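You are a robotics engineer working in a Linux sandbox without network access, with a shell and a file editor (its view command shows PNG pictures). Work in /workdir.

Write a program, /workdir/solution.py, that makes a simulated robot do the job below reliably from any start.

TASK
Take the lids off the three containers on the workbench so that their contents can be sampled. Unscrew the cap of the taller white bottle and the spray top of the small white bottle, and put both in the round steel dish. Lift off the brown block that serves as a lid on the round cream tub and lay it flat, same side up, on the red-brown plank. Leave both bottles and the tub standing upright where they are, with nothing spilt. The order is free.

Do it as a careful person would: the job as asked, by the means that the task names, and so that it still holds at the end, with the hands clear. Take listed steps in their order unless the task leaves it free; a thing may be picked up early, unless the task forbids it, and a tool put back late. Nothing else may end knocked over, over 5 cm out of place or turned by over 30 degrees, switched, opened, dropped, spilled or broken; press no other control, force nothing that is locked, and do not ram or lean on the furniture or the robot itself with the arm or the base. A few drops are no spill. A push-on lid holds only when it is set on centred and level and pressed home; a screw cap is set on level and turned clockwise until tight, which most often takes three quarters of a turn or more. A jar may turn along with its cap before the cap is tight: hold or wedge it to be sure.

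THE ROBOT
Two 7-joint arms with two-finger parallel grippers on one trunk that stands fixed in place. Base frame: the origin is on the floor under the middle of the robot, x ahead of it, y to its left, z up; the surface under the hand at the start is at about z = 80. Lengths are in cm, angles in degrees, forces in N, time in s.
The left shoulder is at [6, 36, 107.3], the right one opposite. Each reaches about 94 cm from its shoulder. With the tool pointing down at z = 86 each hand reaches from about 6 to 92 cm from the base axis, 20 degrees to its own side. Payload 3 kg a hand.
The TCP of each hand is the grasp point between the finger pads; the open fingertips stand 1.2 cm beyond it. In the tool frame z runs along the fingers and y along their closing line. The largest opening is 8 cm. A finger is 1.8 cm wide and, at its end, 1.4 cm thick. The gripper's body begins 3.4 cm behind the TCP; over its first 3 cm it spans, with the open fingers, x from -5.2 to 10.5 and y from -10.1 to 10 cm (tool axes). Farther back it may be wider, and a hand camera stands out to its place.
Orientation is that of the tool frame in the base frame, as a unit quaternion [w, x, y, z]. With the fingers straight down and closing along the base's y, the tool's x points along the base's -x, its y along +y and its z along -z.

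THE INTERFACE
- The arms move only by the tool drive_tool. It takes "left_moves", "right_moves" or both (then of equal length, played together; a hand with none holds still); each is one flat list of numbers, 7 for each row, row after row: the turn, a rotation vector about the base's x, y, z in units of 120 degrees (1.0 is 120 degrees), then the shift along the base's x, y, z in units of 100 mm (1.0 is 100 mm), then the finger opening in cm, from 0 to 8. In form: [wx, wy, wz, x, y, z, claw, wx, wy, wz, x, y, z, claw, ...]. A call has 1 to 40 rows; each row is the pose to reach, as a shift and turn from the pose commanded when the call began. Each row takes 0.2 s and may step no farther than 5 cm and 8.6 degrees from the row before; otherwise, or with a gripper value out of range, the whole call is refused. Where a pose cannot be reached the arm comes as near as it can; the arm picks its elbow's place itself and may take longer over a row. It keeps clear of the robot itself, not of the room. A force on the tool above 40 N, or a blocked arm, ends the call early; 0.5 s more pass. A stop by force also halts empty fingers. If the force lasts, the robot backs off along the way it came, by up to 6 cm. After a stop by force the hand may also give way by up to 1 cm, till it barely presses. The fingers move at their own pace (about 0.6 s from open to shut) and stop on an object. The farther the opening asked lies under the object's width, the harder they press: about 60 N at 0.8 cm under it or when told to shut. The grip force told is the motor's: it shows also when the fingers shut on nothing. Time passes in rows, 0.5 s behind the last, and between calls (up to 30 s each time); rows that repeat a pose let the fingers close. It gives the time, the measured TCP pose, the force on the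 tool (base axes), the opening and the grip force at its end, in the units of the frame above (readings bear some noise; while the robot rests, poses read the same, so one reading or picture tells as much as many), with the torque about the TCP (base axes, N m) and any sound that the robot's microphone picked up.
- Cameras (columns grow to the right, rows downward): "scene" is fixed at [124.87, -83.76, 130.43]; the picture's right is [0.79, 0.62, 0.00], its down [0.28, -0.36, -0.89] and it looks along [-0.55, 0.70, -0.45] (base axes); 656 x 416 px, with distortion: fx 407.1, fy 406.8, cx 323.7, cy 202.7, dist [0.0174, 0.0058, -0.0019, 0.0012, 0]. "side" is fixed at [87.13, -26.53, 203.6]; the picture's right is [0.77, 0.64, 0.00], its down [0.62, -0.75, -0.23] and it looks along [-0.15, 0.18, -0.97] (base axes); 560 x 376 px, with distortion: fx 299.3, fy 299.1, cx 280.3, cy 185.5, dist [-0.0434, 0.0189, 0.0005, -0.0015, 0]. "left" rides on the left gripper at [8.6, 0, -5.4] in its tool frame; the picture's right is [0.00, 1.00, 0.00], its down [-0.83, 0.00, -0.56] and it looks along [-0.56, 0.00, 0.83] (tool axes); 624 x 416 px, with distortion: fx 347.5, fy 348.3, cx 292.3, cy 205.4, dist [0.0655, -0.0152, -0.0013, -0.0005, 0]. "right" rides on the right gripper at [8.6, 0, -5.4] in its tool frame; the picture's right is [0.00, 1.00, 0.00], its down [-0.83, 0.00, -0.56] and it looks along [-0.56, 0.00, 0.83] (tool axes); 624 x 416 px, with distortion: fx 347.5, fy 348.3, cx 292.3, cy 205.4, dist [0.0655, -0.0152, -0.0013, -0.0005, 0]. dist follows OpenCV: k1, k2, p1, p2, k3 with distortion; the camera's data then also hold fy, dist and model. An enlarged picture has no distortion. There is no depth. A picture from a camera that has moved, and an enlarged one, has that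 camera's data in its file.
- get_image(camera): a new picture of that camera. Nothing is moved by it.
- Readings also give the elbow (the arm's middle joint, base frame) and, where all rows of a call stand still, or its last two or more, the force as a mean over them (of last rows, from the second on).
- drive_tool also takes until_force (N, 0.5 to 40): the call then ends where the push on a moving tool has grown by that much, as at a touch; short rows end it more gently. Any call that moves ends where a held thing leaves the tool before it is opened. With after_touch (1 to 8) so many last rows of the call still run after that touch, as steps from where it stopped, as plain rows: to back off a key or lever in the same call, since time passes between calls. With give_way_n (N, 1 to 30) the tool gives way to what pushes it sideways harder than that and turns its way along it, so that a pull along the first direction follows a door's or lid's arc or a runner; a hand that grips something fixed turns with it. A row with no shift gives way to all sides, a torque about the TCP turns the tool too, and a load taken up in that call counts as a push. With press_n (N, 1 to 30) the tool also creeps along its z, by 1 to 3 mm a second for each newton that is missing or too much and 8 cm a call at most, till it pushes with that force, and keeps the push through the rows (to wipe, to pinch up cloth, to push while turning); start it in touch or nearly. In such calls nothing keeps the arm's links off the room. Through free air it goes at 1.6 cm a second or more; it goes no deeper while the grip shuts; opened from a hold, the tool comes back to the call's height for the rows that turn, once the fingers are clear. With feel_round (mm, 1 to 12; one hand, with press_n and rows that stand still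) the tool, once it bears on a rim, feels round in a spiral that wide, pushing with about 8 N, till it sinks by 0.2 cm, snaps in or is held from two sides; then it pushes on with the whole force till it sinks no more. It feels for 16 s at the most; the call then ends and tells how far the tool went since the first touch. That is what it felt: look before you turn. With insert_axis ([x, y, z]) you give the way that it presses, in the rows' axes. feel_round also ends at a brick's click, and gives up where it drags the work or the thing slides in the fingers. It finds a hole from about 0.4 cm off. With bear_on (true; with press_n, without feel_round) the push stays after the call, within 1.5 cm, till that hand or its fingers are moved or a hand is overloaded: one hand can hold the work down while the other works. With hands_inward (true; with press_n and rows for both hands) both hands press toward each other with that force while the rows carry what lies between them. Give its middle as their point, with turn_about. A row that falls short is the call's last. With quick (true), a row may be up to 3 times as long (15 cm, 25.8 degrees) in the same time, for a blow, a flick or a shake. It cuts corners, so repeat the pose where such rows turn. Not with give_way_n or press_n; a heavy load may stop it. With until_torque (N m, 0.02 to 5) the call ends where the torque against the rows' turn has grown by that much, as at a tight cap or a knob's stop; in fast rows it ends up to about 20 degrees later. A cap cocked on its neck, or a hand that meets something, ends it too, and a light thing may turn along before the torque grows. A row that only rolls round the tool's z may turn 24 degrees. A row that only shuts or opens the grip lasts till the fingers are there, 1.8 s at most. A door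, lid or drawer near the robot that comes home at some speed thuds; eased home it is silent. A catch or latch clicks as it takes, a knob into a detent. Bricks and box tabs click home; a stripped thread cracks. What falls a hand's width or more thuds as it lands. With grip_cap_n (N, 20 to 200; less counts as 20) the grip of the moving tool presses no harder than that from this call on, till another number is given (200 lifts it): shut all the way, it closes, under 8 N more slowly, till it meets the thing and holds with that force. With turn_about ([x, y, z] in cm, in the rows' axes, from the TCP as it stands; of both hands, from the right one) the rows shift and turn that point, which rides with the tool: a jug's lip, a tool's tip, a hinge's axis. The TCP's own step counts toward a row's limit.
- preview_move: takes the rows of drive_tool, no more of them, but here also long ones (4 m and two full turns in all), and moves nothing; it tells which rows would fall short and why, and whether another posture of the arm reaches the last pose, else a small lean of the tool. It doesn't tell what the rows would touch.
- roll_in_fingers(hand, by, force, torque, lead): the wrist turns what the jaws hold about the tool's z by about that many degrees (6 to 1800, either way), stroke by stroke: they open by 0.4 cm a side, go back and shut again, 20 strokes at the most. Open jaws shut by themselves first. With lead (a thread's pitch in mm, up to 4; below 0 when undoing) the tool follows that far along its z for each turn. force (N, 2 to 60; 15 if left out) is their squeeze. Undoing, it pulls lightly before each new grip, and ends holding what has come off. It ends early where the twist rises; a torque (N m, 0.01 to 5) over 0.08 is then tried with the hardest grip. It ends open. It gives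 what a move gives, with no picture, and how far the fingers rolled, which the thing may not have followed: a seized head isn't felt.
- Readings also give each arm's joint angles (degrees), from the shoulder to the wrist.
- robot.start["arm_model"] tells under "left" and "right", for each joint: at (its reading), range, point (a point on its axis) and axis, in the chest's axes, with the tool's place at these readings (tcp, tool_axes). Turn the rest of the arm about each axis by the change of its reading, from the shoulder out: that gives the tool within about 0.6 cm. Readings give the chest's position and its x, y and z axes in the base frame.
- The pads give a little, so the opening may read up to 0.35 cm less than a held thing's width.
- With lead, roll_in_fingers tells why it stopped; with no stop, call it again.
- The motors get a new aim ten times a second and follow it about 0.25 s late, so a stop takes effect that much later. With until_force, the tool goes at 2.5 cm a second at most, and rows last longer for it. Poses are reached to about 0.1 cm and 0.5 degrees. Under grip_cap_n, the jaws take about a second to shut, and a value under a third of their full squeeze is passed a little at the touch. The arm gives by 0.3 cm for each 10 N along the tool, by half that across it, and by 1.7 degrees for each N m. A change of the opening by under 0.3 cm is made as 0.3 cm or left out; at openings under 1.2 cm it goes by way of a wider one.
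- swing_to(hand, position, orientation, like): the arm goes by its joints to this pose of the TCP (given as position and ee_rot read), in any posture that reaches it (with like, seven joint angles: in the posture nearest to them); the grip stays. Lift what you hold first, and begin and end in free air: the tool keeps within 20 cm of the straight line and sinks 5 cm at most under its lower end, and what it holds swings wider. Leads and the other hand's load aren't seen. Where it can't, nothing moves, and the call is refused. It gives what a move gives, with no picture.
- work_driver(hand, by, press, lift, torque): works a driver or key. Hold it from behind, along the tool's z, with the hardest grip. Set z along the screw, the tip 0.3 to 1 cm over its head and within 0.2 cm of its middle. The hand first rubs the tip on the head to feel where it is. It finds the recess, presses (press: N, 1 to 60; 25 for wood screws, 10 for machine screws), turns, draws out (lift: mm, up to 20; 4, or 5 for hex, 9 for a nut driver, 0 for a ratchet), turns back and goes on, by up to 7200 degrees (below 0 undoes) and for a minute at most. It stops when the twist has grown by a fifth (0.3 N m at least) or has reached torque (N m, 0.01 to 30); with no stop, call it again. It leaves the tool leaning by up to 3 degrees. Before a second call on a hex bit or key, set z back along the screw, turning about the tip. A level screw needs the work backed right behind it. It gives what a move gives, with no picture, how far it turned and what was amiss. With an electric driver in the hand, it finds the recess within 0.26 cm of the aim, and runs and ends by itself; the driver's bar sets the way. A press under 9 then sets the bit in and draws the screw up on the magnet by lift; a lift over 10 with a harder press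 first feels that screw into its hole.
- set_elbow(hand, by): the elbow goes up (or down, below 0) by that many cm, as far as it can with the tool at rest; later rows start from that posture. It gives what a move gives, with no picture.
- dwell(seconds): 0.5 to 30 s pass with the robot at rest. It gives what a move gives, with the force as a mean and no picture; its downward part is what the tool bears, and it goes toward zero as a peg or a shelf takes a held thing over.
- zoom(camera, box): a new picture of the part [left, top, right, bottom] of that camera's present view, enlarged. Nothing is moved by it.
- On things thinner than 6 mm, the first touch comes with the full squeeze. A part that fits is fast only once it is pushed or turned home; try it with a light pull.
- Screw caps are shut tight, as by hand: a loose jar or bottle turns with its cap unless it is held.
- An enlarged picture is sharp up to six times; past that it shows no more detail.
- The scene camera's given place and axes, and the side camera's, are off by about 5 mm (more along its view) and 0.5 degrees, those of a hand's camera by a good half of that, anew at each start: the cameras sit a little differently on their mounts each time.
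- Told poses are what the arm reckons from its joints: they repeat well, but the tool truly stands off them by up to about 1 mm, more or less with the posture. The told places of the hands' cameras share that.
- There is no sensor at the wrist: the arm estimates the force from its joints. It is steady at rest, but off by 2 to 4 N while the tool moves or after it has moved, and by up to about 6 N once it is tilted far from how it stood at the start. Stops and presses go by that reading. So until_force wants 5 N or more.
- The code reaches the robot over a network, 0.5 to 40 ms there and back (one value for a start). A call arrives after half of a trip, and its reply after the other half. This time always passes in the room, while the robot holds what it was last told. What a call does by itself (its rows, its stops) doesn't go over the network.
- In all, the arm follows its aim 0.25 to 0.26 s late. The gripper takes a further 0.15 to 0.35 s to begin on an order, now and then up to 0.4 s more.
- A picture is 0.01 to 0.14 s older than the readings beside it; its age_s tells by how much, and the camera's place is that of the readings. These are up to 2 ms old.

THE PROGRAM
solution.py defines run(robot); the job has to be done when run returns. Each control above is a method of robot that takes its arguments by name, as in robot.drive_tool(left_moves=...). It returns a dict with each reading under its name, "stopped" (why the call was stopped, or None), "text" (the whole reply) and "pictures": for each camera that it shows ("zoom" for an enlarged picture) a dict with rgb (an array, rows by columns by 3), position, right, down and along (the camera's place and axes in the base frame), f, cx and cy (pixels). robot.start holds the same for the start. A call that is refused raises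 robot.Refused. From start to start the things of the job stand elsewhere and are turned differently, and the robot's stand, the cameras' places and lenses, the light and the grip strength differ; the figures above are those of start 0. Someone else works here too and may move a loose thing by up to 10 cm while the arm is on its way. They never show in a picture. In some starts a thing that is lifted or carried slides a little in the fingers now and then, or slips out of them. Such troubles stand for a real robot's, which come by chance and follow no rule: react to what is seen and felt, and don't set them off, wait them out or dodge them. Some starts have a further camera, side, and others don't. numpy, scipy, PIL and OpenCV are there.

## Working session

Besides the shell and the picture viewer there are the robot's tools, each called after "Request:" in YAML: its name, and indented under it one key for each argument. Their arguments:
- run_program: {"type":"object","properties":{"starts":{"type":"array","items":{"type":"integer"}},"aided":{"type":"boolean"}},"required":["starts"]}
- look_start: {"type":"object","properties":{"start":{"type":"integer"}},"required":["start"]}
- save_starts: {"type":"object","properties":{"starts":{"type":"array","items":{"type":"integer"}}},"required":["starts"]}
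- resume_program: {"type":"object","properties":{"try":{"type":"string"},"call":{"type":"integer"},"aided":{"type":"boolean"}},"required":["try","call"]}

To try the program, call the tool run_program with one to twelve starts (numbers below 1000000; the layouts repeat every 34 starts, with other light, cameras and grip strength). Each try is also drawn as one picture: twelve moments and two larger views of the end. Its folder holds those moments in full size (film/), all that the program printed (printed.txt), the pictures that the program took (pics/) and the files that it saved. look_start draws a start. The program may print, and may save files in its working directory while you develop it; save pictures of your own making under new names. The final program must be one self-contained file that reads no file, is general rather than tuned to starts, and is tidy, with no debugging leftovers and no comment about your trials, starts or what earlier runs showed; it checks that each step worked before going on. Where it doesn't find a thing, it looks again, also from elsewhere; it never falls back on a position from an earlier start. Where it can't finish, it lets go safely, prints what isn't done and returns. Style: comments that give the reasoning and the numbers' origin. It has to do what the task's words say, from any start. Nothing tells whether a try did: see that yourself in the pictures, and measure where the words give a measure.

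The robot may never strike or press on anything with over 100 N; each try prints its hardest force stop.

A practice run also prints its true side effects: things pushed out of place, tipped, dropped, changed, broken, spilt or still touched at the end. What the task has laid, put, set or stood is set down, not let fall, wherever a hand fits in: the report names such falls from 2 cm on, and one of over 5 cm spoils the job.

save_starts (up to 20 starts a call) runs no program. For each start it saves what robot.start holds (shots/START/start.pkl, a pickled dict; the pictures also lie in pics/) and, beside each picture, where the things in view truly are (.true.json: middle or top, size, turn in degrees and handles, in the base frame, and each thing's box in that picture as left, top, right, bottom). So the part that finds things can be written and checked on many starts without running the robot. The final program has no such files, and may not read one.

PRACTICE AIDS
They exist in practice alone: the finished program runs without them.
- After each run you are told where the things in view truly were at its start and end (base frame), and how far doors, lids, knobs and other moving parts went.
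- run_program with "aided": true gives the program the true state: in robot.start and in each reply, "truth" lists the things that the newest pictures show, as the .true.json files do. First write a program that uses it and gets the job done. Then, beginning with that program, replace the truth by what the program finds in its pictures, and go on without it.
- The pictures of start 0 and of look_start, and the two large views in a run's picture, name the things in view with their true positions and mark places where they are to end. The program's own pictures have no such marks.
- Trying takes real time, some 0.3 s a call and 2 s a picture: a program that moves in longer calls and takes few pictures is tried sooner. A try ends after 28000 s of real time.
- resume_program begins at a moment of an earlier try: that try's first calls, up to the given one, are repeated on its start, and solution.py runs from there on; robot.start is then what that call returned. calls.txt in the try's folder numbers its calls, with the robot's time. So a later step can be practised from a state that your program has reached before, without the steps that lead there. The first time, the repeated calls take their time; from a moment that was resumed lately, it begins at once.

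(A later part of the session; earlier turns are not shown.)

View /workdir/dev/m_scene.png

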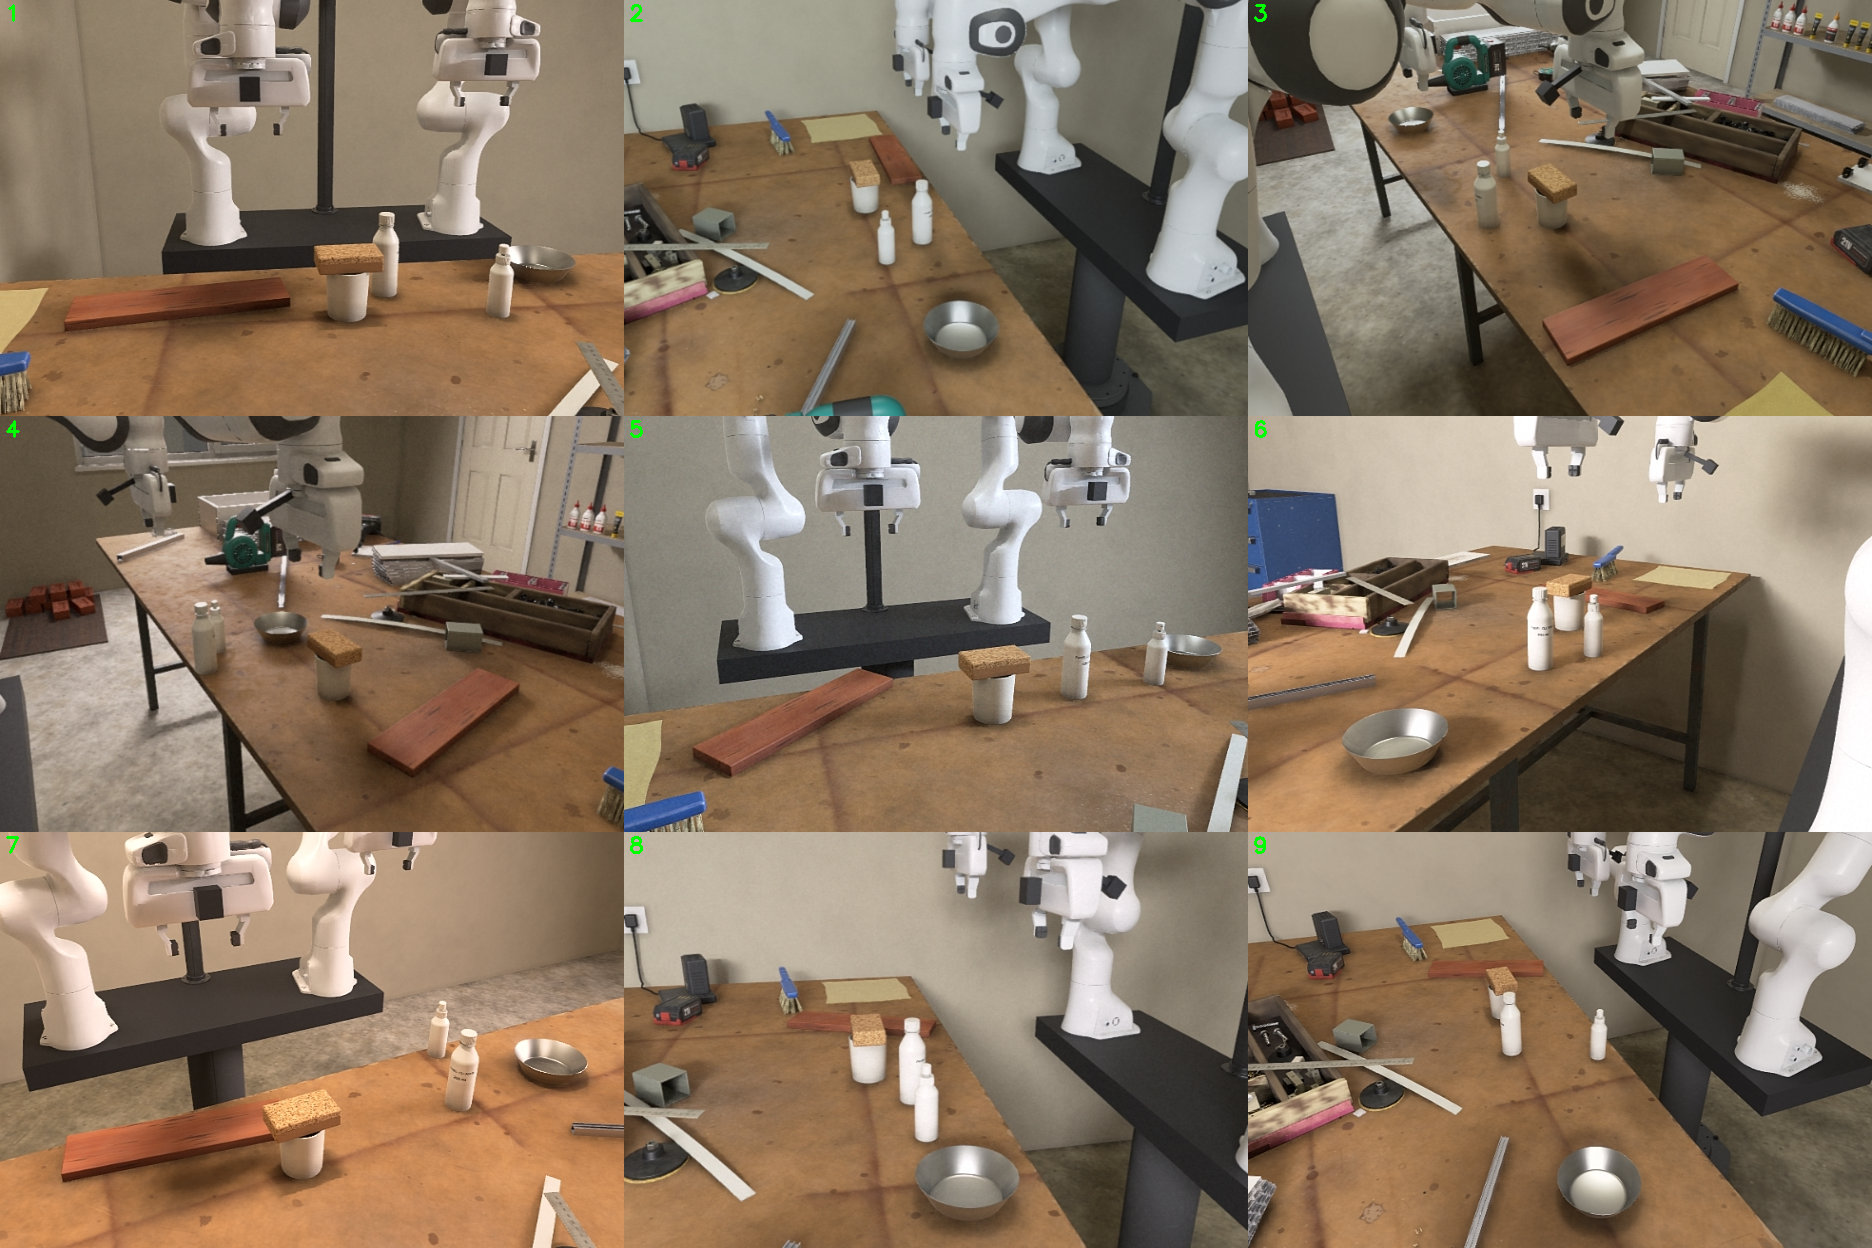

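View /workdir/dev/m_left.png

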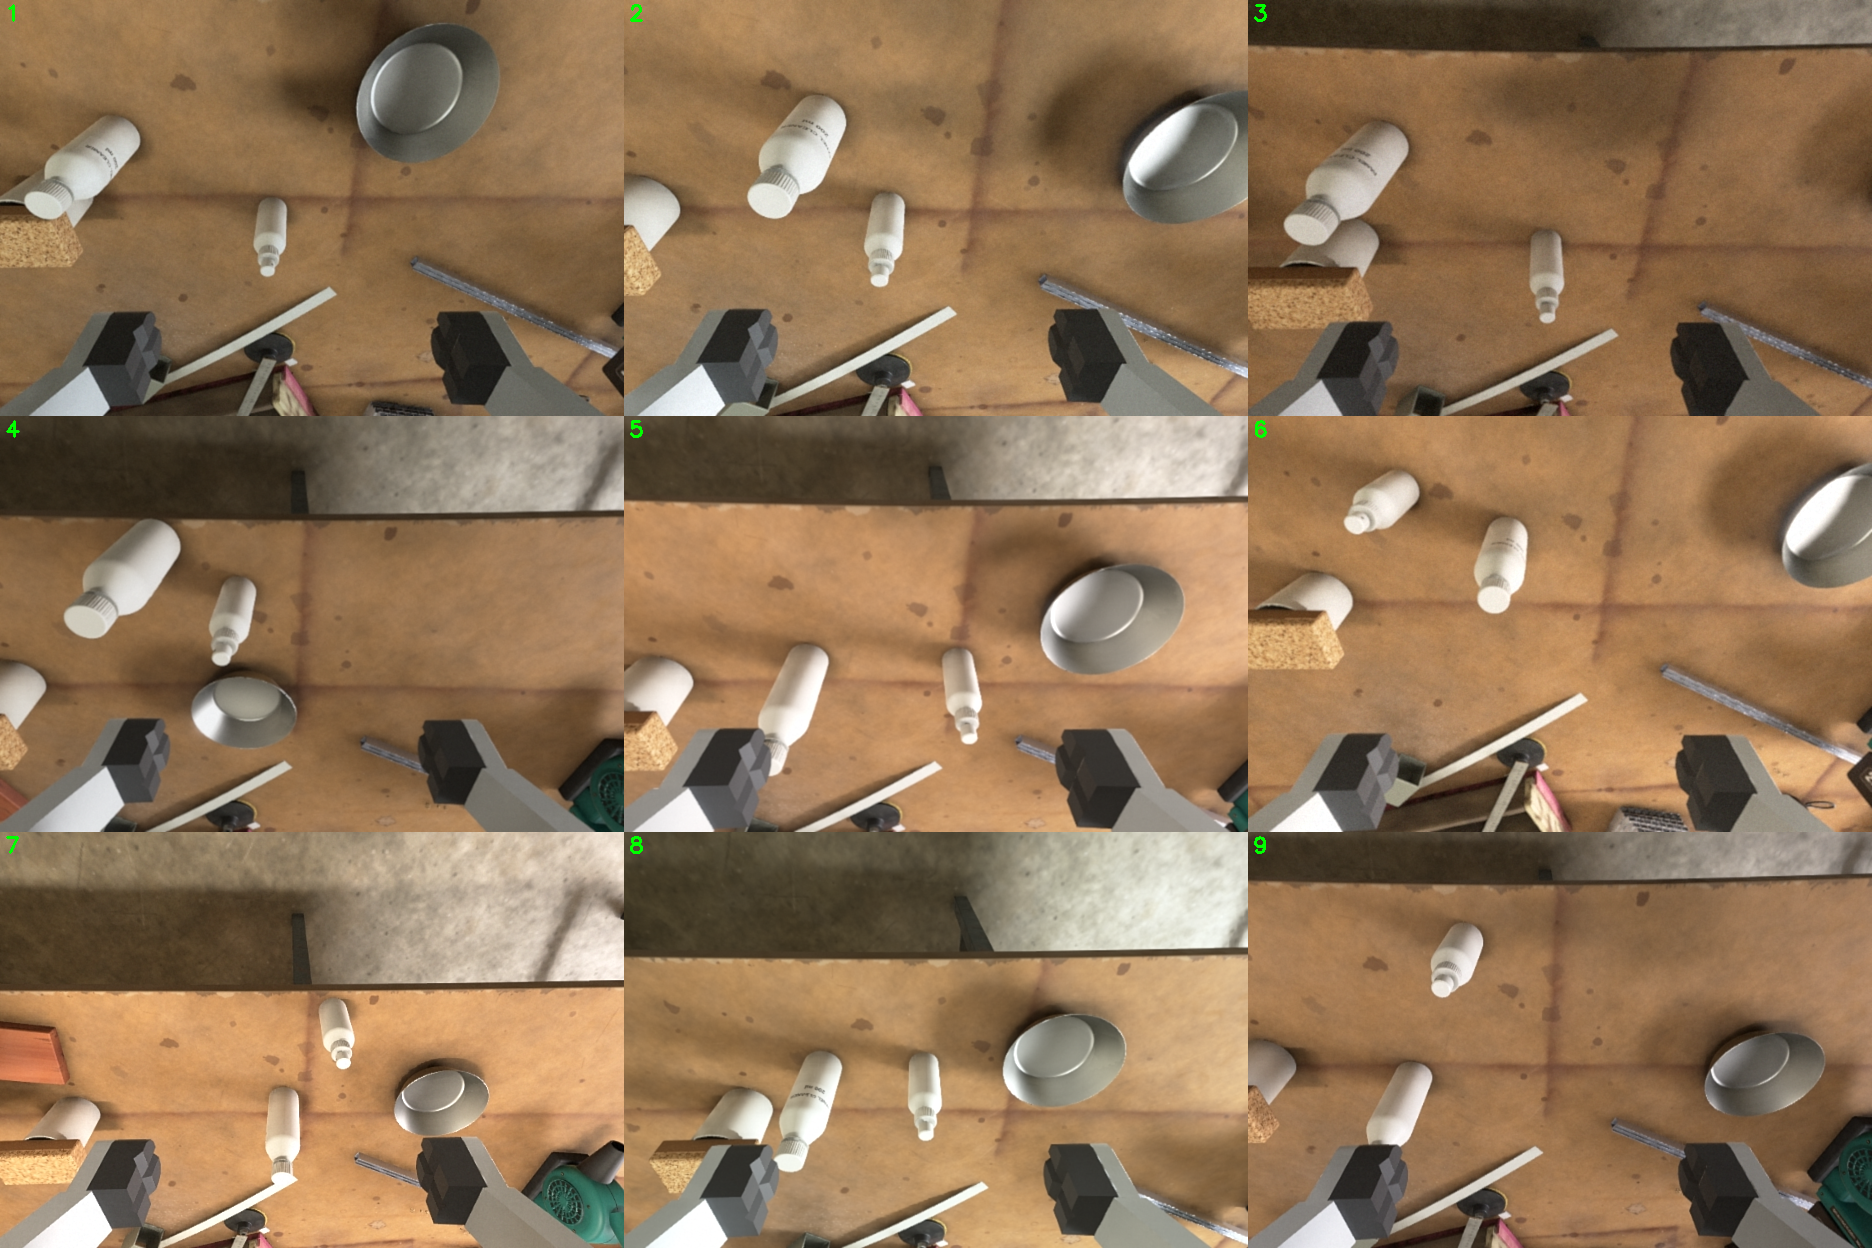

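```bash
cd /workdir; cat > dev/lib0.py <<'E'
import numpy as np, cv2, pickle
from scipy.spatial.transform import Rotation as Rot
def qR(q): return Rot.from_quat([q[1],q[2],q[3],q[0]]).as_matrix()
def Rq(R):
    x,y,z,w=Rot.from_matrix(R).as_quat(); return [float(w),float(x),float(y),float(z)]
def Rz(a): return Rot.from_euler('z',a,degrees=True).as_matrix()
def Ry(a): return Rot.from_euler('y',a,degrees=True).as_matrix()
DOWN=np.diag([-1.,1,-1])
def project(c,P):
    P=np.atleast_2d(P)-c['position']
    x=P@c['right']; y=P@c['down']; z=P@c['along']
    x=x/z;y=y/z
    if 'dist' in c:
        k1,k2,p1,p2,k3=c['dist']; r2=x*x+y*y; g=1+k1*r2+k2*r2*r2+k3*r2**3
        x,y=x*g+2*p1*x*y+p2*(r2+2*x*x), y*g+p1*(r2+2*y*y)+2*p2*x*y
    return np.c_[c['cx']+c['f']*x,c['cy']+c.get('fy',c['f'])*y]
class B:
    def __init__(s,robot):
        s.r=robot; s.last=robot.start; s.cmd={}; s.claw={}
        for h in('left','right'):
            s.cmd[h]=(np.array(s.last[h+'_position']),qR(s.last[h+'_ee_rot'])); s.claw[h]=s.last[h+'_finger_gap']
    def pose(s,h): return np.array(s.last[h+'_position']),qR(s.last[h+'_ee_rot'])
    def rows(s,h,p,R,claw,step=4.,ang=8.):
        p0,R0=s.pose(h); rv=Rot.from_matrix(R@R0.T).as_rotvec(degrees=True); d=np.array(p)-p0
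        n=int(max(1,np.ceil(np.linalg.norm(d)/step),np.ceil(np.linalg.norm(rv)/ang)))
        out=[]
        for i in range(1,n+1): out+=list(rv*i/n/120)+list(d*i/n/10)+[claw]
        return [float(v) for v in out]
    def go(s,h,p=None,R=None,claw=None,step=4.,ang=8.,**k):
        p0,R0=s.pose(h)
        if claw is not None: s.claw[h]=claw
        s.last=s.r.drive_tool(**{h+'_moves':s.rows(h,p0 if p is None else p,R0 if R is None else R,min(8,s.claw[h]),step,ang)},**k)
        return s.last
    def zoom_at(s,cam,P,half,name):
        c=s.r.get_image(camera=cam)['pictures'][cam]
        u,v=project(c,P)[0]; z=(np.array(P)-c['position'])@c['along']; r=half*c['f']/z
        H,W=c['rgb'].shape[:2]
        z=s.r.zoom(camera=cam,box=[int(max(0,u-1.5*r)),int(max(0,v-r)),int(min(W,u+1.5*r)),int(min(H,v+r))])['pictures']['zoom']
        pickle.dump((z,{k:v for k,v in s.last.items() if k!='pictures'}),open(name+'.pkl','wb')); cv2.imwrite(name+'.png',z['rgb'][:,:,::-1])
        return z
E
cat dev/lib0.py > solution.py; cat >> solution.py <<'E'
def run(robot):
    b=B(robot)
    T={t['name']:t for t in robot.start['truth']} if isinstance(robot.start['truth'],list) else robot.start['truth']
    print(type(robot.start['truth']), str(robot.start['truth'])[:300])
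    c=robot.start['pictures']['scene']
    P=np.array([75,-28,112.])
    r=b.go('right',P,DOWN); print(r['text'], list(r.keys()), list(r['pictures'].keys()))
    b.zoom_at('scene',P+[0,0,10],16,'h0')
    b.go('right',P,Rz(90)@DOWN); b.zoom_at('scene',P+[0,0,10],16,'h1')
    b.go('right',P,Rz(0)@DOWN);b.go('right',P,Rz(-90)@DOWN); b.zoom_at('scene',P+[0,0,10],16,'h2')
    b.zoom_at('scene',[71.1,16.6,86],8,'b0')
    b.zoom_at('scene',[60.5,-1.2,88],9,'b1')
    b.zoom_at('scene',[68,-10,86],8,'b2')
    b.zoom_at('scene',[55.4,33,82],6,'b3')
E
```

```text
(no output)
```

Request:
run_program:
  starts: [1]
  aided: true

```text
start 1: the program ran to its end; ended at 11 s after 18 calls; force stops 0; side effects: none; picture: runs/003_start1/film.png
truly, at the start (base frame, cm): refill bottle middle [60.5, -1.2, 87.4], turned -170.0 degrees; steel parts dish middle [55.4, 33.0, 81.9], turned -11.0 degrees; small spray bottle middle [71.1, 16.6, 85.1], turned -42.0 degrees; sanding block middle [68.0, -10.0, 90.0], turned 90.0 degrees; hardwood plank middle [61.4, -39.0, 80.9], turned -84.0 degrees; spray button middle [71.1, 16.6, 91.5], slid to -0.0 (shut 0.0, open 0.4); bottle cap middle [60.5, -1.2, 94.3], turned -170.0 degrees; sprayer collar middle [71.1, 16.6, 89.8], turned -42.0 degrees; screw tub middle [68.0, -10.0, 84.3], turned 90.0 degrees
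truly, at the end (base frame, cm): refill bottle middle [60.5, -1.2, 87.4], turned -170.0 degrees; steel parts dish middle [55.4, 33.0, 81.9], turned -11.0 degrees; small spray bottle middle [71.1, 16.6, 85.1], turned -42.0 degrees; sanding block middle [68.0, -10.0, 90.0], turned 90.0 degrees; hardwood plank middle [61.4, -39.0, 80.9], turned -84.0 degrees; spray button middle [71.1, 16.6, 91.5], slid to -0.0 (shut 0.0, open 0.4); bottle cap middle [60.5, -1.2, 94.3], turned -170.0 degrees; sprayer collar middle [71.1, 16.6, 89.8], turned -42.0 degrees; screw tub middle [68.0, -10.0, 84.3], turned 90.0 degrees
truly, parts that move: spray button slides from 0 (shut) to 4 (open) mm: -0 at the start, -0 to -0 on the way, -0 at the end
<class 'list'> [{'name': 'refill bottle', 'centre': [60.5, -1.2, 87.4], 'size': [4.9, 4.9, 14.8], 'yaw': -170.0, 'tilt': 0, 'foot_top_z': [80.0, 94.8]}, {'name': 'steel parts dish', 'centre': [55.4, 33.0, 81.9], 'size': [14.0, 13.6, 3.8], 'yaw': -11.0, 'tilt': 0, 'foot_top_z': [80.0, 83.8]}, {'name': 'small spray 
t: 1.4
left_position: [52.55, 19.41, 114.28]
left_ee_rot: [0.001, 0.0, 1.0, 0.0]
left_contact_force: [-1.5, -0.2, 1.9]
left_wrist_torque: [0.03, -0.29, 0.04]
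left_finger_gap: 8.0
left_finger_force: 0.0
left_joint angles: [12.7, -11.8, 6.4, 121.2, 1.4, 70.5, 18.5]
left_elbow: [7.3, 34.81, 139.89]
right_position: [74.96, -28.05, 112.01]
right_ee_rot: [0.0, -0.001, 1.0, 0.0]
right_contact_force: [-0.6, 0.8, 0.8]
right_wrist_torque: [-0.21, 0.04, 0.06]
right_finger_gap: 8.0
right_finger_force: 0.1
right_joint angles: [4.4, 26.3, 2.9, 74.8, -1.3, 78.9, 7.1]
right_elbow: [27.3, -33.99, 132.01]
right joints allow a turn about the tool's z of: [120.0, -230.0]
chest position: [-0.02, 0.01, 107.31]
chest axes: [[1.0, 0.0, 0.0002], [0.0, 1.0, -0.0001], [-0.0002, 0.0001, 1.0]] ['stopped', 'text', 't', 'left_position', 'left_ee_rot', 'left_contact_force', 'left_wrist_torque', 'left_finger_gap', 'left_finger_force', 'left_joint angles', 'left_elbow', 'right_position', 'right_ee_rot', 'right_contact_force', 'right_wrist_torque', 'right_finger_gap', 'right_finger_force', 'right_joint angles', 'right_elbow', "right joints allow a turn about the tool's z of", 'chest position', 'chest axes', 'truth', 'pictures'] []
```

```bash
cd /workdir/runs/003_start1; ls . pics film | head -60; python3 -c "
import cv2,numpy as np
a=[cv2.imread(n+'.png') for n in ['h0','h1','h2','b0','b1','b2']]
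print([x.shape for x in a])
a=[cv2.resize(x,(660,440)) for x in a]
cv2.imwrite('/workdir/dev/v.png',np.vstack([np.hstack(a[:3]),np.hstack(a[3:])]))"
```

```text
.:
b0.pkl
b0.png
b1.pkl
b1.png
b2.pkl
b2.png
b3.pkl
b3.png
calls.txt
film
film.png
h0.pkl
h0.png
h1.pkl
h1.png
h2.pkl
h2.png
pics
printed.txt
solution.py

film:
00_0s.png
01_1s.png
02_4s.png
03_4s.png
04_10s.png
05_10s.png
06_10s.png
07_11s.png
08_11s.png
09_11s.png
10_11s.png
11_11s.png

pics:
000_left.json
000_left.png
000_right.json
000_right.png
000_scene.json
000_scene.png
000_side.json
000_side.png
002_scene.json
002_scene.png
003_zoom.json
003_zoom.png
005_scene.json
005_scene.png
006_zoom.json
006_zoom.png
010_scene.json
010_scene.png
011_zoom.json
011_zoom.png
012_scene.json
012_scene.png
013_zoom.json
[(418, 656, 3), (418, 656, 3), (418, 656, 3), (418, 656, 3), (418, 656, 3), (418, 656, 3)]
```

View /workdir/dev/v.png

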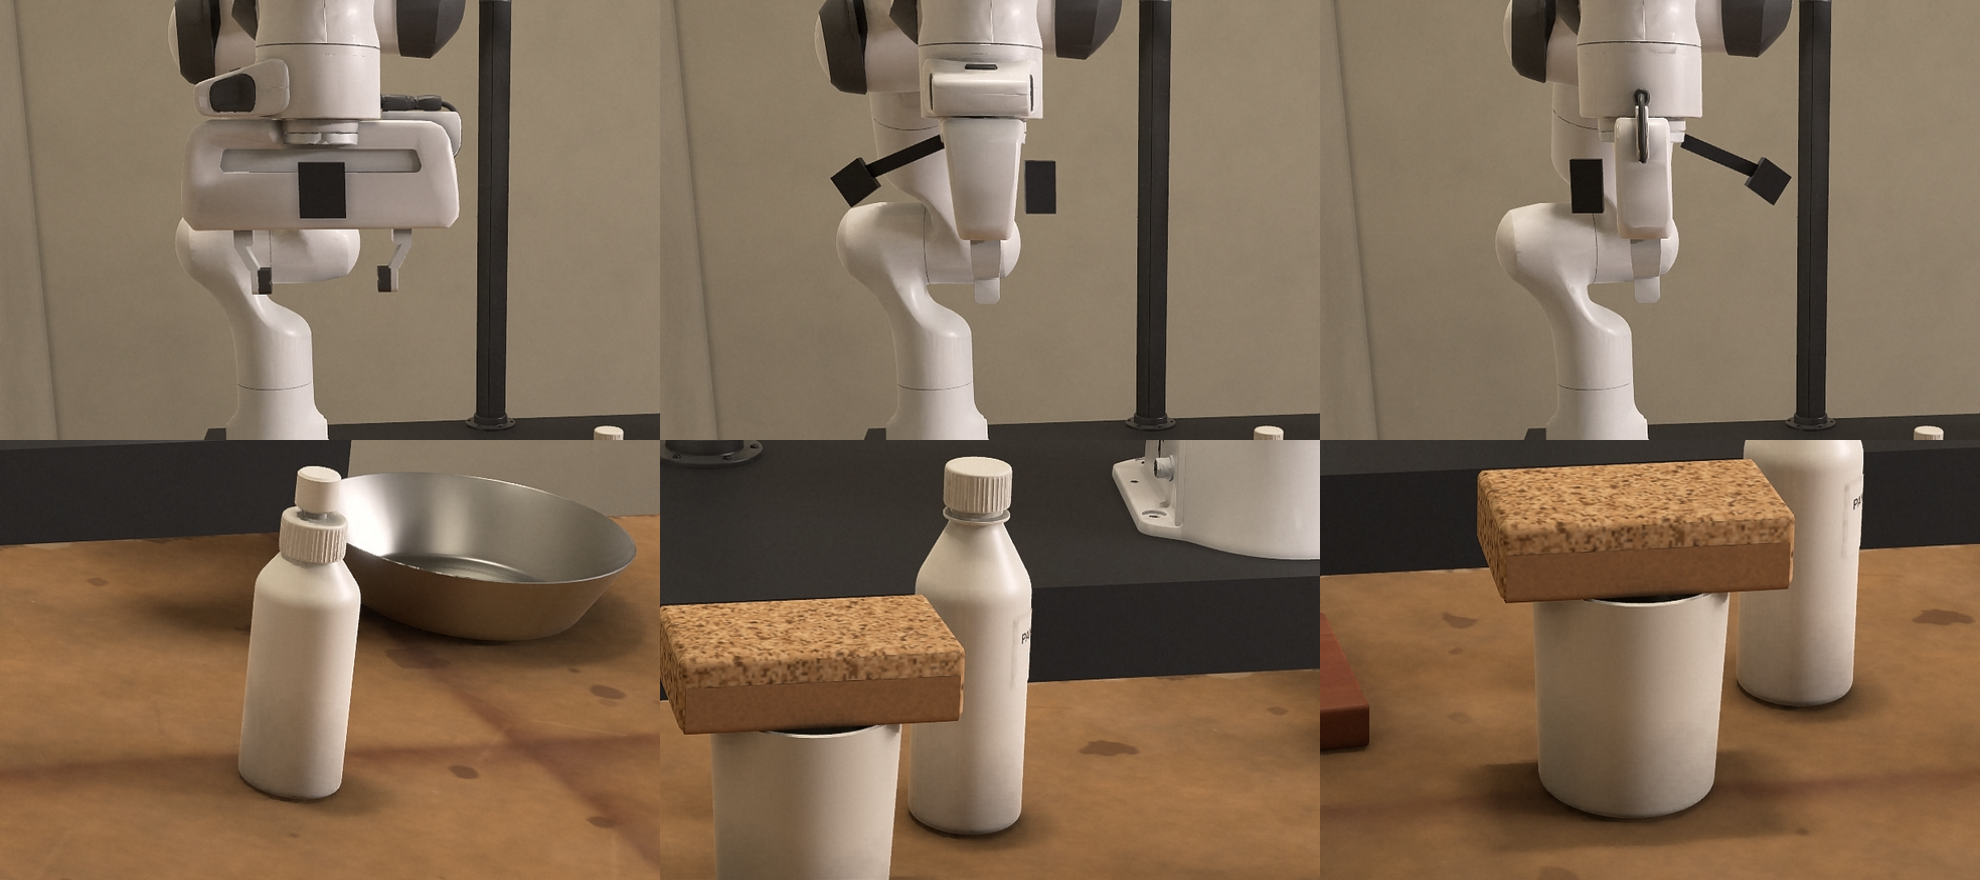

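```bash
cd /workdir; cat > dev/grid.py <<'E'
import sys; sys.path.insert(0,'dev')
from lib0 import *
d='runs/003_start1/'
def grid(name,O,ex,ez,xr,zr,S=30):
    z,st=pickle.load(open(d+name+'.pkl','rb'))
    if O is None:
        O=np.array(st['right_position']); R=qR(st['right_ee_rot']); ex=R[:,ex]; ez=-R[:,2]
    elif ex is None:
        ex=np.cross(np.array(O)-z['position'],[0,0,1]); ex/=np.linalg.norm(ex); ez=np.array([0,0,1.])
    xs=np.arange(xr[0],xr[1],1/S); zs=np.arange(zr[1],zr[0],-1/S)
    X,Z=np.meshgrid(xs,zs); P=np.array(O)+X[...,None]*ex+Z[...,None]*ez
    uv=project(z,P.reshape(-1,3)).reshape(X.shape+(2,)).astype(np.float32)
    im=cv2.remap(z['rgb'][:,:,::-1].copy(),uv[...,0],uv[...,1],1)
    for x in range(xr[0],xr[1]):
        u=int((x-xr[0])*S); im[:,u]=im[:,u]*0.6+np.array([0,100,0])*(1 if x%5 else 0)+np.array([0,0,100])*(x%5==0); cv2.putText(im,str(x),(u+2,12),0,0.35,(0,255,255),1)
    for y in range(zr[1],zr[0],-1):
        v=int((zr[1]-y)*S); im[v]=im[v]*0.6+np.array([0,100,0])*(1 if y%5 else 0)+np.array([0,0,100])*(y%5==0); cv2.putText(im,str(y),(0,v+12),0,0.35,(0,255,255),1)
    return im
a=grid('h2',None,0,None,(-8,13),(-3,19));b=grid('h0',None,1,None,(-13,13),(-3,19))
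c=grid('b0',[71.1,16.6,80],None,None,(-3,3),(-1,14),44); e=grid('b1',[60.5,-1.2,80],None,None,(-3,4),(1,16),44)
cv2.imwrite('dev/v.png',np.hstack([a,b,c,e]))
E
python3 dev/grid.py
```

```text
(no output)
```

View /workdir/dev/v.png

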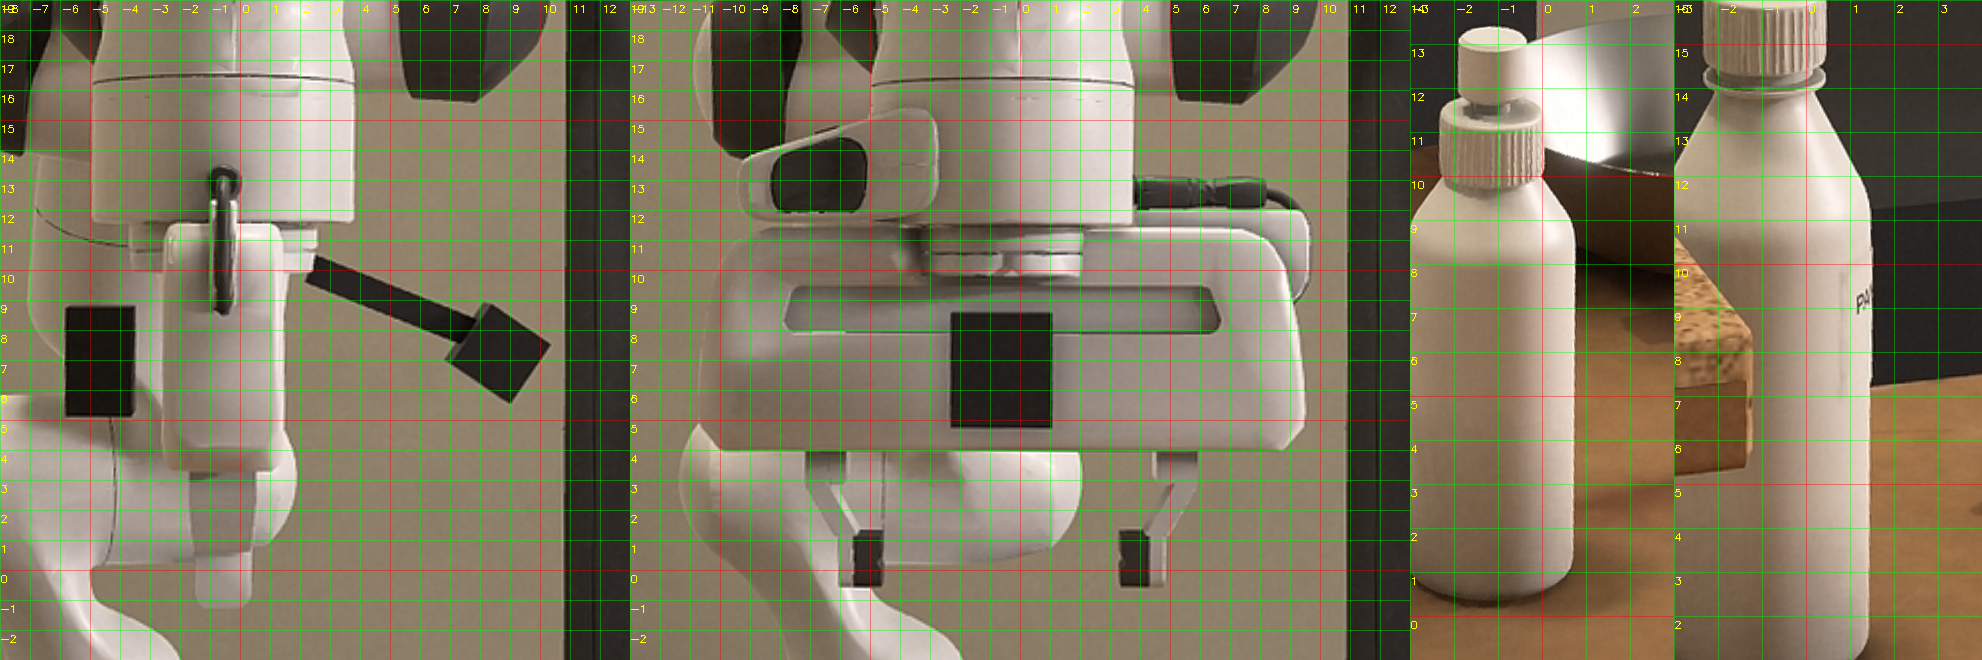

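```bash
cd /workdir; cat > dev/kin.py <<'E'
import numpy as np, cv2
from scipy.spatial.transform import Rotation as Rot
UP = np.array([0., 0., 1.])
def unit(v):
    return v / np.linalg.norm(v)
def box_points(lo, hi, step=1.7):
    axes = [np.linspace(a, b, int(np.ceil((b - a) / step)) + 1) for a, b in zip(lo, hi)]
    grid = np.stack(np.meshgrid(*axes), -1).reshape(-1, 3)
    return grid[(np.isclose(grid, lo) | np.isclose(grid, hi)).any(1)]
def hand_balls():
    pts = [box_points((-2, -10.1, -11), (2, 10.1, -3.4), 2.1), box_points((-5.2, -1.7, -8.3), (-2.9, 1.7, -4.6))]
    balls = [np.c_[p, np.zeros(len(p))] for p in pts]
    balls.append([(9.2, s, -6.8, 1.7) for s in (-.3, .3)] + [(4, 0, -9.1, .7), (6, 0, -8.3, .7)])
    balls.append([(0, 0, -z, 4.5) for z in (14.5, 17.5, 20.5, 23, 25)])
    balls.append([(x, s * 6.5, -13.1, 2.3) for s in (-1, 1) for x in (-1.3, 1.3)])
    return np.vstack(balls)
class Arm:
    def __init__(self, start, side):
        m = start['arm_model'][side]
        chest, axes = np.array(start['chest position']), np.array(start['chest axes'])
        self.at = np.array(m['at']); self.range = np.array(m['range'])
        self.point = np.array(m['point']) @ axes + chest
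        self.axis = np.array([unit(a) for a in np.array(m['axis']) @ axes])
        self.tcp = np.array(m['tcp']) @ axes + chest
        self.tool = Rot.from_matrix((np.array(m['tool_axes']) @ axes).T).as_matrix()
        P, A = self.point, self.axis
        fore = A[4] * np.sign(A[4] @ (P[4] - P[3]))
        balls = [(2, P[1] + (P[2] - P[1]) * t, 6.5) for t in (0, .25, .5, .75)]
        balls += [(3, P[3] + s * 5.5 * A[3], 6) for s in (-1, 0, 1)]
        balls += [(4, P[4] - d * fore, 5.8) for d in (35, 30, 25, 20)]
        balls += [(5, P[4] - d * fore + 8 * A[5], 4) for d in (16, 11, 6)]
        balls += [(5, P[4] + s * A[5], 5.3) for s in (0, 4, 8)]
        balls += [(6, (P[4] + P[6] - 10.7 * self.tool[:, 2]) / 2, 4.8)]
        balls += [(7, self.tcp + self.tool @ b[:3], b[3]) for b in hand_balls()]
        self.link = np.array([b[0] for b in balls]); self.centre = np.array([b[1] for b in balls]); self.radius = np.array([b[2] for b in balls])
    def frames(self, q):
        q = np.radians(np.atleast_2d(q) - self.at); n = len(q)
        R, t = np.broadcast_to(np.eye(3), (n, 3, 3)), np.zeros((n, 3))
        Rs, ts = [R], [t]
        for i in range(7):
            K = np.cross(np.eye(3), self.axis[i])
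            J = np.eye(3) + np.sin(q[:, i])[:, None, None] * K + (1 - np.cos(q[:, i]))[:, None, None] * (K @ K)
            t = t + (R @ (self.point[i] - J @ self.point[i])[..., None])[..., 0]; R = R @ J
            Rs.append(R); ts.append(t)
        return np.stack(Rs, 1), np.stack(ts, 1)
    def balls(self, q):
        R, t = self.frames(q)
        return np.einsum('nkij,kj->nki', R[:, self.link], self.centre) + t[:, self.link]
    def fk(self, q):
        R, t = self.frames(q)
        return R[:, 7] @ self.tcp + t[:, 7], R[:, 7] @ self.tool
    def ik(self, p, Rg, q, iters=40, keep=4):
        q = np.array(np.atleast_2d(q), float)
        for _ in range(iters):
            R, t = self.frames(q)
            tcp = R[:, 7] @ self.tcp + t[:, 7]
            e = np.c_[(p - tcp) / 30, Rot.from_matrix(Rg @ (R[:, 7] @ self.tool).transpose(0, 2, 1)).as_rotvec()]
            A = np.einsum('nkij,kj->nki', R[:, :7], self.axis)
            P = np.einsum('nkij,kj->nki', R[:, :7], self.point) + t[:, :7]
            J = np.concatenate([np.cross(A, tcp[:, None] - P) / 30, A], 2)
            dq = (J @ np.linalg.solve(J.transpose(0, 2, 1) @ J + 2e-3 * np.eye(6), e[..., None]))[..., 0]
            dq /= np.maximum(1, np.abs(dq).max(1, keepdims=True) / .4)
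            q = np.clip(q + np.degrees(dq), self.range[:, 0] + keep, self.range[:, 1] - keep)
        return q, np.linalg.norm(e, axis=1) < 4e-3
def tool_rot(heading, dip, camera_up=True):
    h, d = np.radians(heading), np.radians(dip)
    z = np.array([np.cos(h) * np.cos(d), np.sin(h) * np.cos(d), -np.sin(d)])
    y = np.array([np.sin(h), -np.cos(h), 0.]) * (1 if camera_up else -1)
    return np.c_[np.cross(y, z), y, z]
E
cat > dev/t1.py <<'E'
import sys; sys.path.insert(0,'dev')
from lib0 import *; from kin import *
import time,json
ims=[]
for s,cam in((1,'scene'),(0,'side'),(2,'scene')):
    st=pickle.load(open(f'shots/{s}/start.pkl','rb')); c=st['pictures'][cam]; im=c['rgb'][:,:,::-1].copy()
    for h in('left','right'):
        a=Arm(st,h); P=a.balls(st[h+'_joint angles'])[0]
        for p,r in zip(P,a.radius):
            u=project(c,p)[0]; cv2.circle(im,(int(u[0]),int(u[1])),int(r*c['f']/((p-c['position'])@c['along'])),(0,255,0),1)
    ims.append(cv2.resize(im,(656,416)))
cv2.imwrite('dev/v.png',np.hstack(ims))
print(tool_rot(0,0), tool_rot(0,90,False).round(2))
rng=np.random.default_rng(0)
a=Arm(st,'right')
for P in ([65,15,85.8],[75,37,85.8],[50,20,85.8],[81,13,85.8]):
  print(P)
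  for hd in range(-45,150,15):
    q0=rng.uniform(a.range[:,0],a.range[:,1],(150,7))*.8; q0[:,0]*=.6; q0[:,1]=abs(q0[:,1]); q0[:,2]*=.6
    q,ok=a.ik(np.array(P),tool_rot(hd,0),q0)
    if not ok.any(): continue
    q=q[ok]; low=(a.balls(q)[:,:,2]-a.radius)[:,a.link<7].min(1)-80
    mar=np.minimum(q-a.range[:,0],a.range[:,1]-q).min(1)
    i=np.argmax(np.minimum(low,5)*5+np.minimum(mar,30))
    print('  ',hd,ok.sum(),q[i].round(),low[i].round(1),mar[i].round())
E
python3 dev/t1.py
```

```text
[[ 0.  0.  1.]
 [ 0. -1.  0.]
 [ 1.  0. -0.]] [[-1. -0.  0.]
 [-0.  1.  0.]
 [-0. -0. -1.]]
[65, 15, 85.8]
   -30 62 [ 56.  70.   0.  60. -93.  87. -50.] 0.1 29.0
   -15 66 [ 69.  63. -23.  77. -90.  64. -38.] 2.4 36.0
   0 55 [  77.   62.  -35.   86. -102.   49.  -23.] 5.0 37.0
   15 42 [  82.   64.  -44.   90. -123.   41.   -2.] 5.4 35.0
   30 15 [  92.   76.  -59.   92. -143.   37.   33.] 4.7 21.0
   45 18 [  1.  62.  44.  96. 159.  49. -26.] 5.0 5.0
   60 54 [ -3.  67.  49.  91. 133.  39. -11.] 5.3 31.0
   75 58 [  6.  60.  34.  89. 114.  47.  16.] 5.2 39.0
   90 63 [ 5. 64. 34. 82. 90. 53. 32.] 4.7 35.0
   105 78 [19. 66. 12. 69. 89. 76. 45.] 4.1 33.0
   120 80 [25. 81. -0. 41. 87. 94. 58.] 3.3 18.0
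[75, 37, 85.8]
[50, 20, 85.8]
   -45 66 [ 68.  84.   4.  36. -81. 112. -57.] -1.5 15.0
   -30 70 [ 63.  65.   9.  70. -91. 101. -45.] 1.2 34.0
   -15 72 [ 73.  56.  -6.  87. -92.  83. -37.] 2.7 43.0
   0 49 [ 97.  58. -38.  98. -89.  55. -26.] 4.8 41.0
   15 49 [  54.   45.    9.  107. -133.   75.  -24.] 5.0 31.0
   30 39 [ 107.   64.  -53.  107. -130.   42.   15.] 5.2 34.0
   45 8 [ 112.   73.  -60.  110. -150.   47.   41.] 4.3 14.0
   60 26 [  2.  58.  47. 111. 153.  54. -25.] 5.0 11.0
   75 56 [  4.  56.  44. 108. 132.  48.  -7.] 5.4 32.0
   90 76 [ 29.  46.  14. 105. 122.  65.  19.] 5.2 42.0
   105 77 [ 8. 58. 36. 97. 88. 57. 28.] 4.9 41.0
   120 95 [31. 56.  6. 86. 90. 84. 38.] 4.5 43.0
   135 87 [ 40.  66.  -9.  68.  90. 102.  45.] 4.1 33.0
[81, 13, 85.8]
   0 43 [  45.   78.  -16.   46. -112.   44.  -41.] 2.0 21.0
   15 37 [  44.   74.  -16.   51. -137.   36.  -20.] 5.1 25.0
   30 26 [  58.   85.  -52.   49. -149.   26.   25.] 5.0 14.0
   45 47 [ 16.  77.  31.  50. 141.  30.   3.] 5.4 22.0
   60 53 [ 27.  74.   4.  50. 131.  44.  35.] 4.6 25.0
   75 60 [ 27.  85.  -3.  34. 116.  56.  54.] 3.6 14.0
```

View /workdir/dev/v.png

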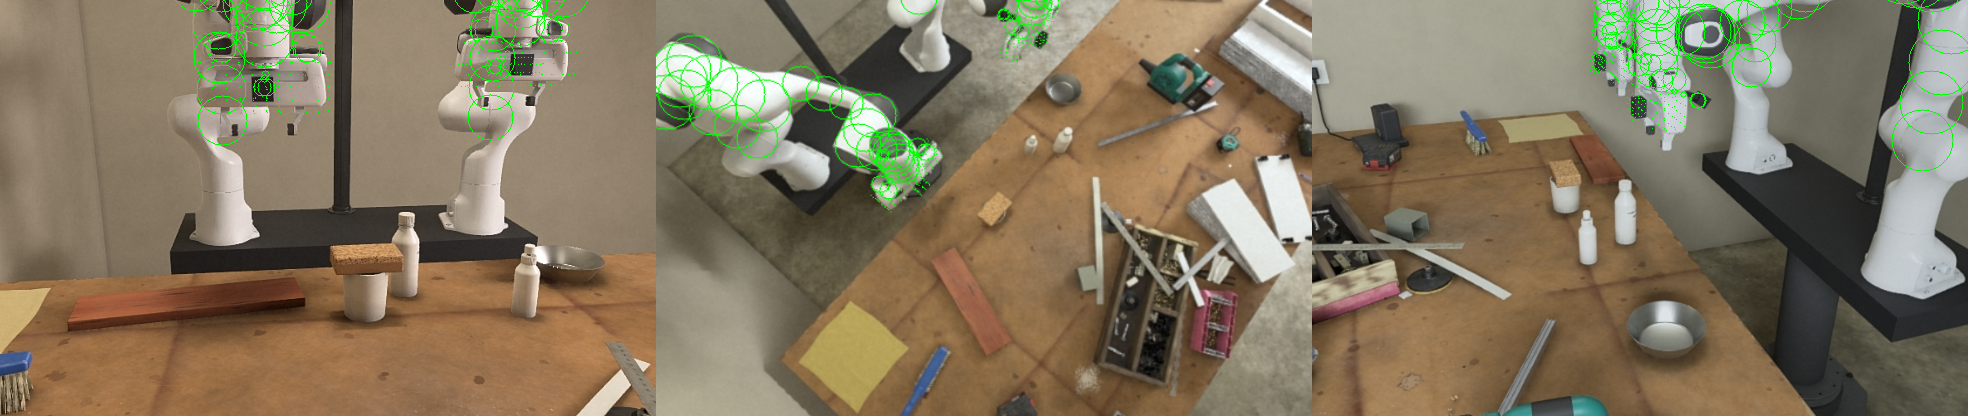

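```bash
cd /workdir; cat dev/lib0.py > solution.py; cat >> solution.py <<'E'
def tr(r,*names):
    T={t['name']:t for t in r['truth']}
    return [(T[n]['centre'],T[n].get('yaw'),T[n].get('tilt')) if n in T else None for n in names]
def run(robot):
    b=B(robot)
    T={t['name']:t for t in robot.start['truth']}
    for capn,bn in(('bottle cap','refill bottle'),('sprayer collar','small spray bottle')):
        P=np.array(T[capn]['centre'])+[0,0,0.2]
        R0=Rz(-45)@DOWN
        b.go('left',P+[0,0,12],R0,5)
        b.go('left',P,R0,5,step=2)
        def log(tag):
            r=b.last; print(tag,r['stopped'],r['left_position'],r['left_contact_force'],r['left_wrist_torque'],r['left_finger_gap'],r['left_finger_force'],tr(r,capn,bn))
        log('at')
        b.go('left',P,R0,0); log('shut')
        b.last=robot.drive_tool(left_moves=[0,0,10/120,0,0,0,0, 0,0,20/120,0,0,0,0]); log('free')
        for F in(10,20,30):
            b.last=robot.drive_tool(left_moves=[0,0,0,0,0,0,0]*5,press_n=F,bear_on=True); log('press %d'%F)
            b.last=robot.drive_tool(left_moves=sum([[0,0,3*i/120,0,0,0,0] for i in range(1,8)],[]),press_n=F,bear_on=True); log('turn %d'%F)
        print(b.last['text'])
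        b.go('left',None,None,5); b.go('left',P+[0,0,12]); log('up')
E
```

```text
(no output)
```

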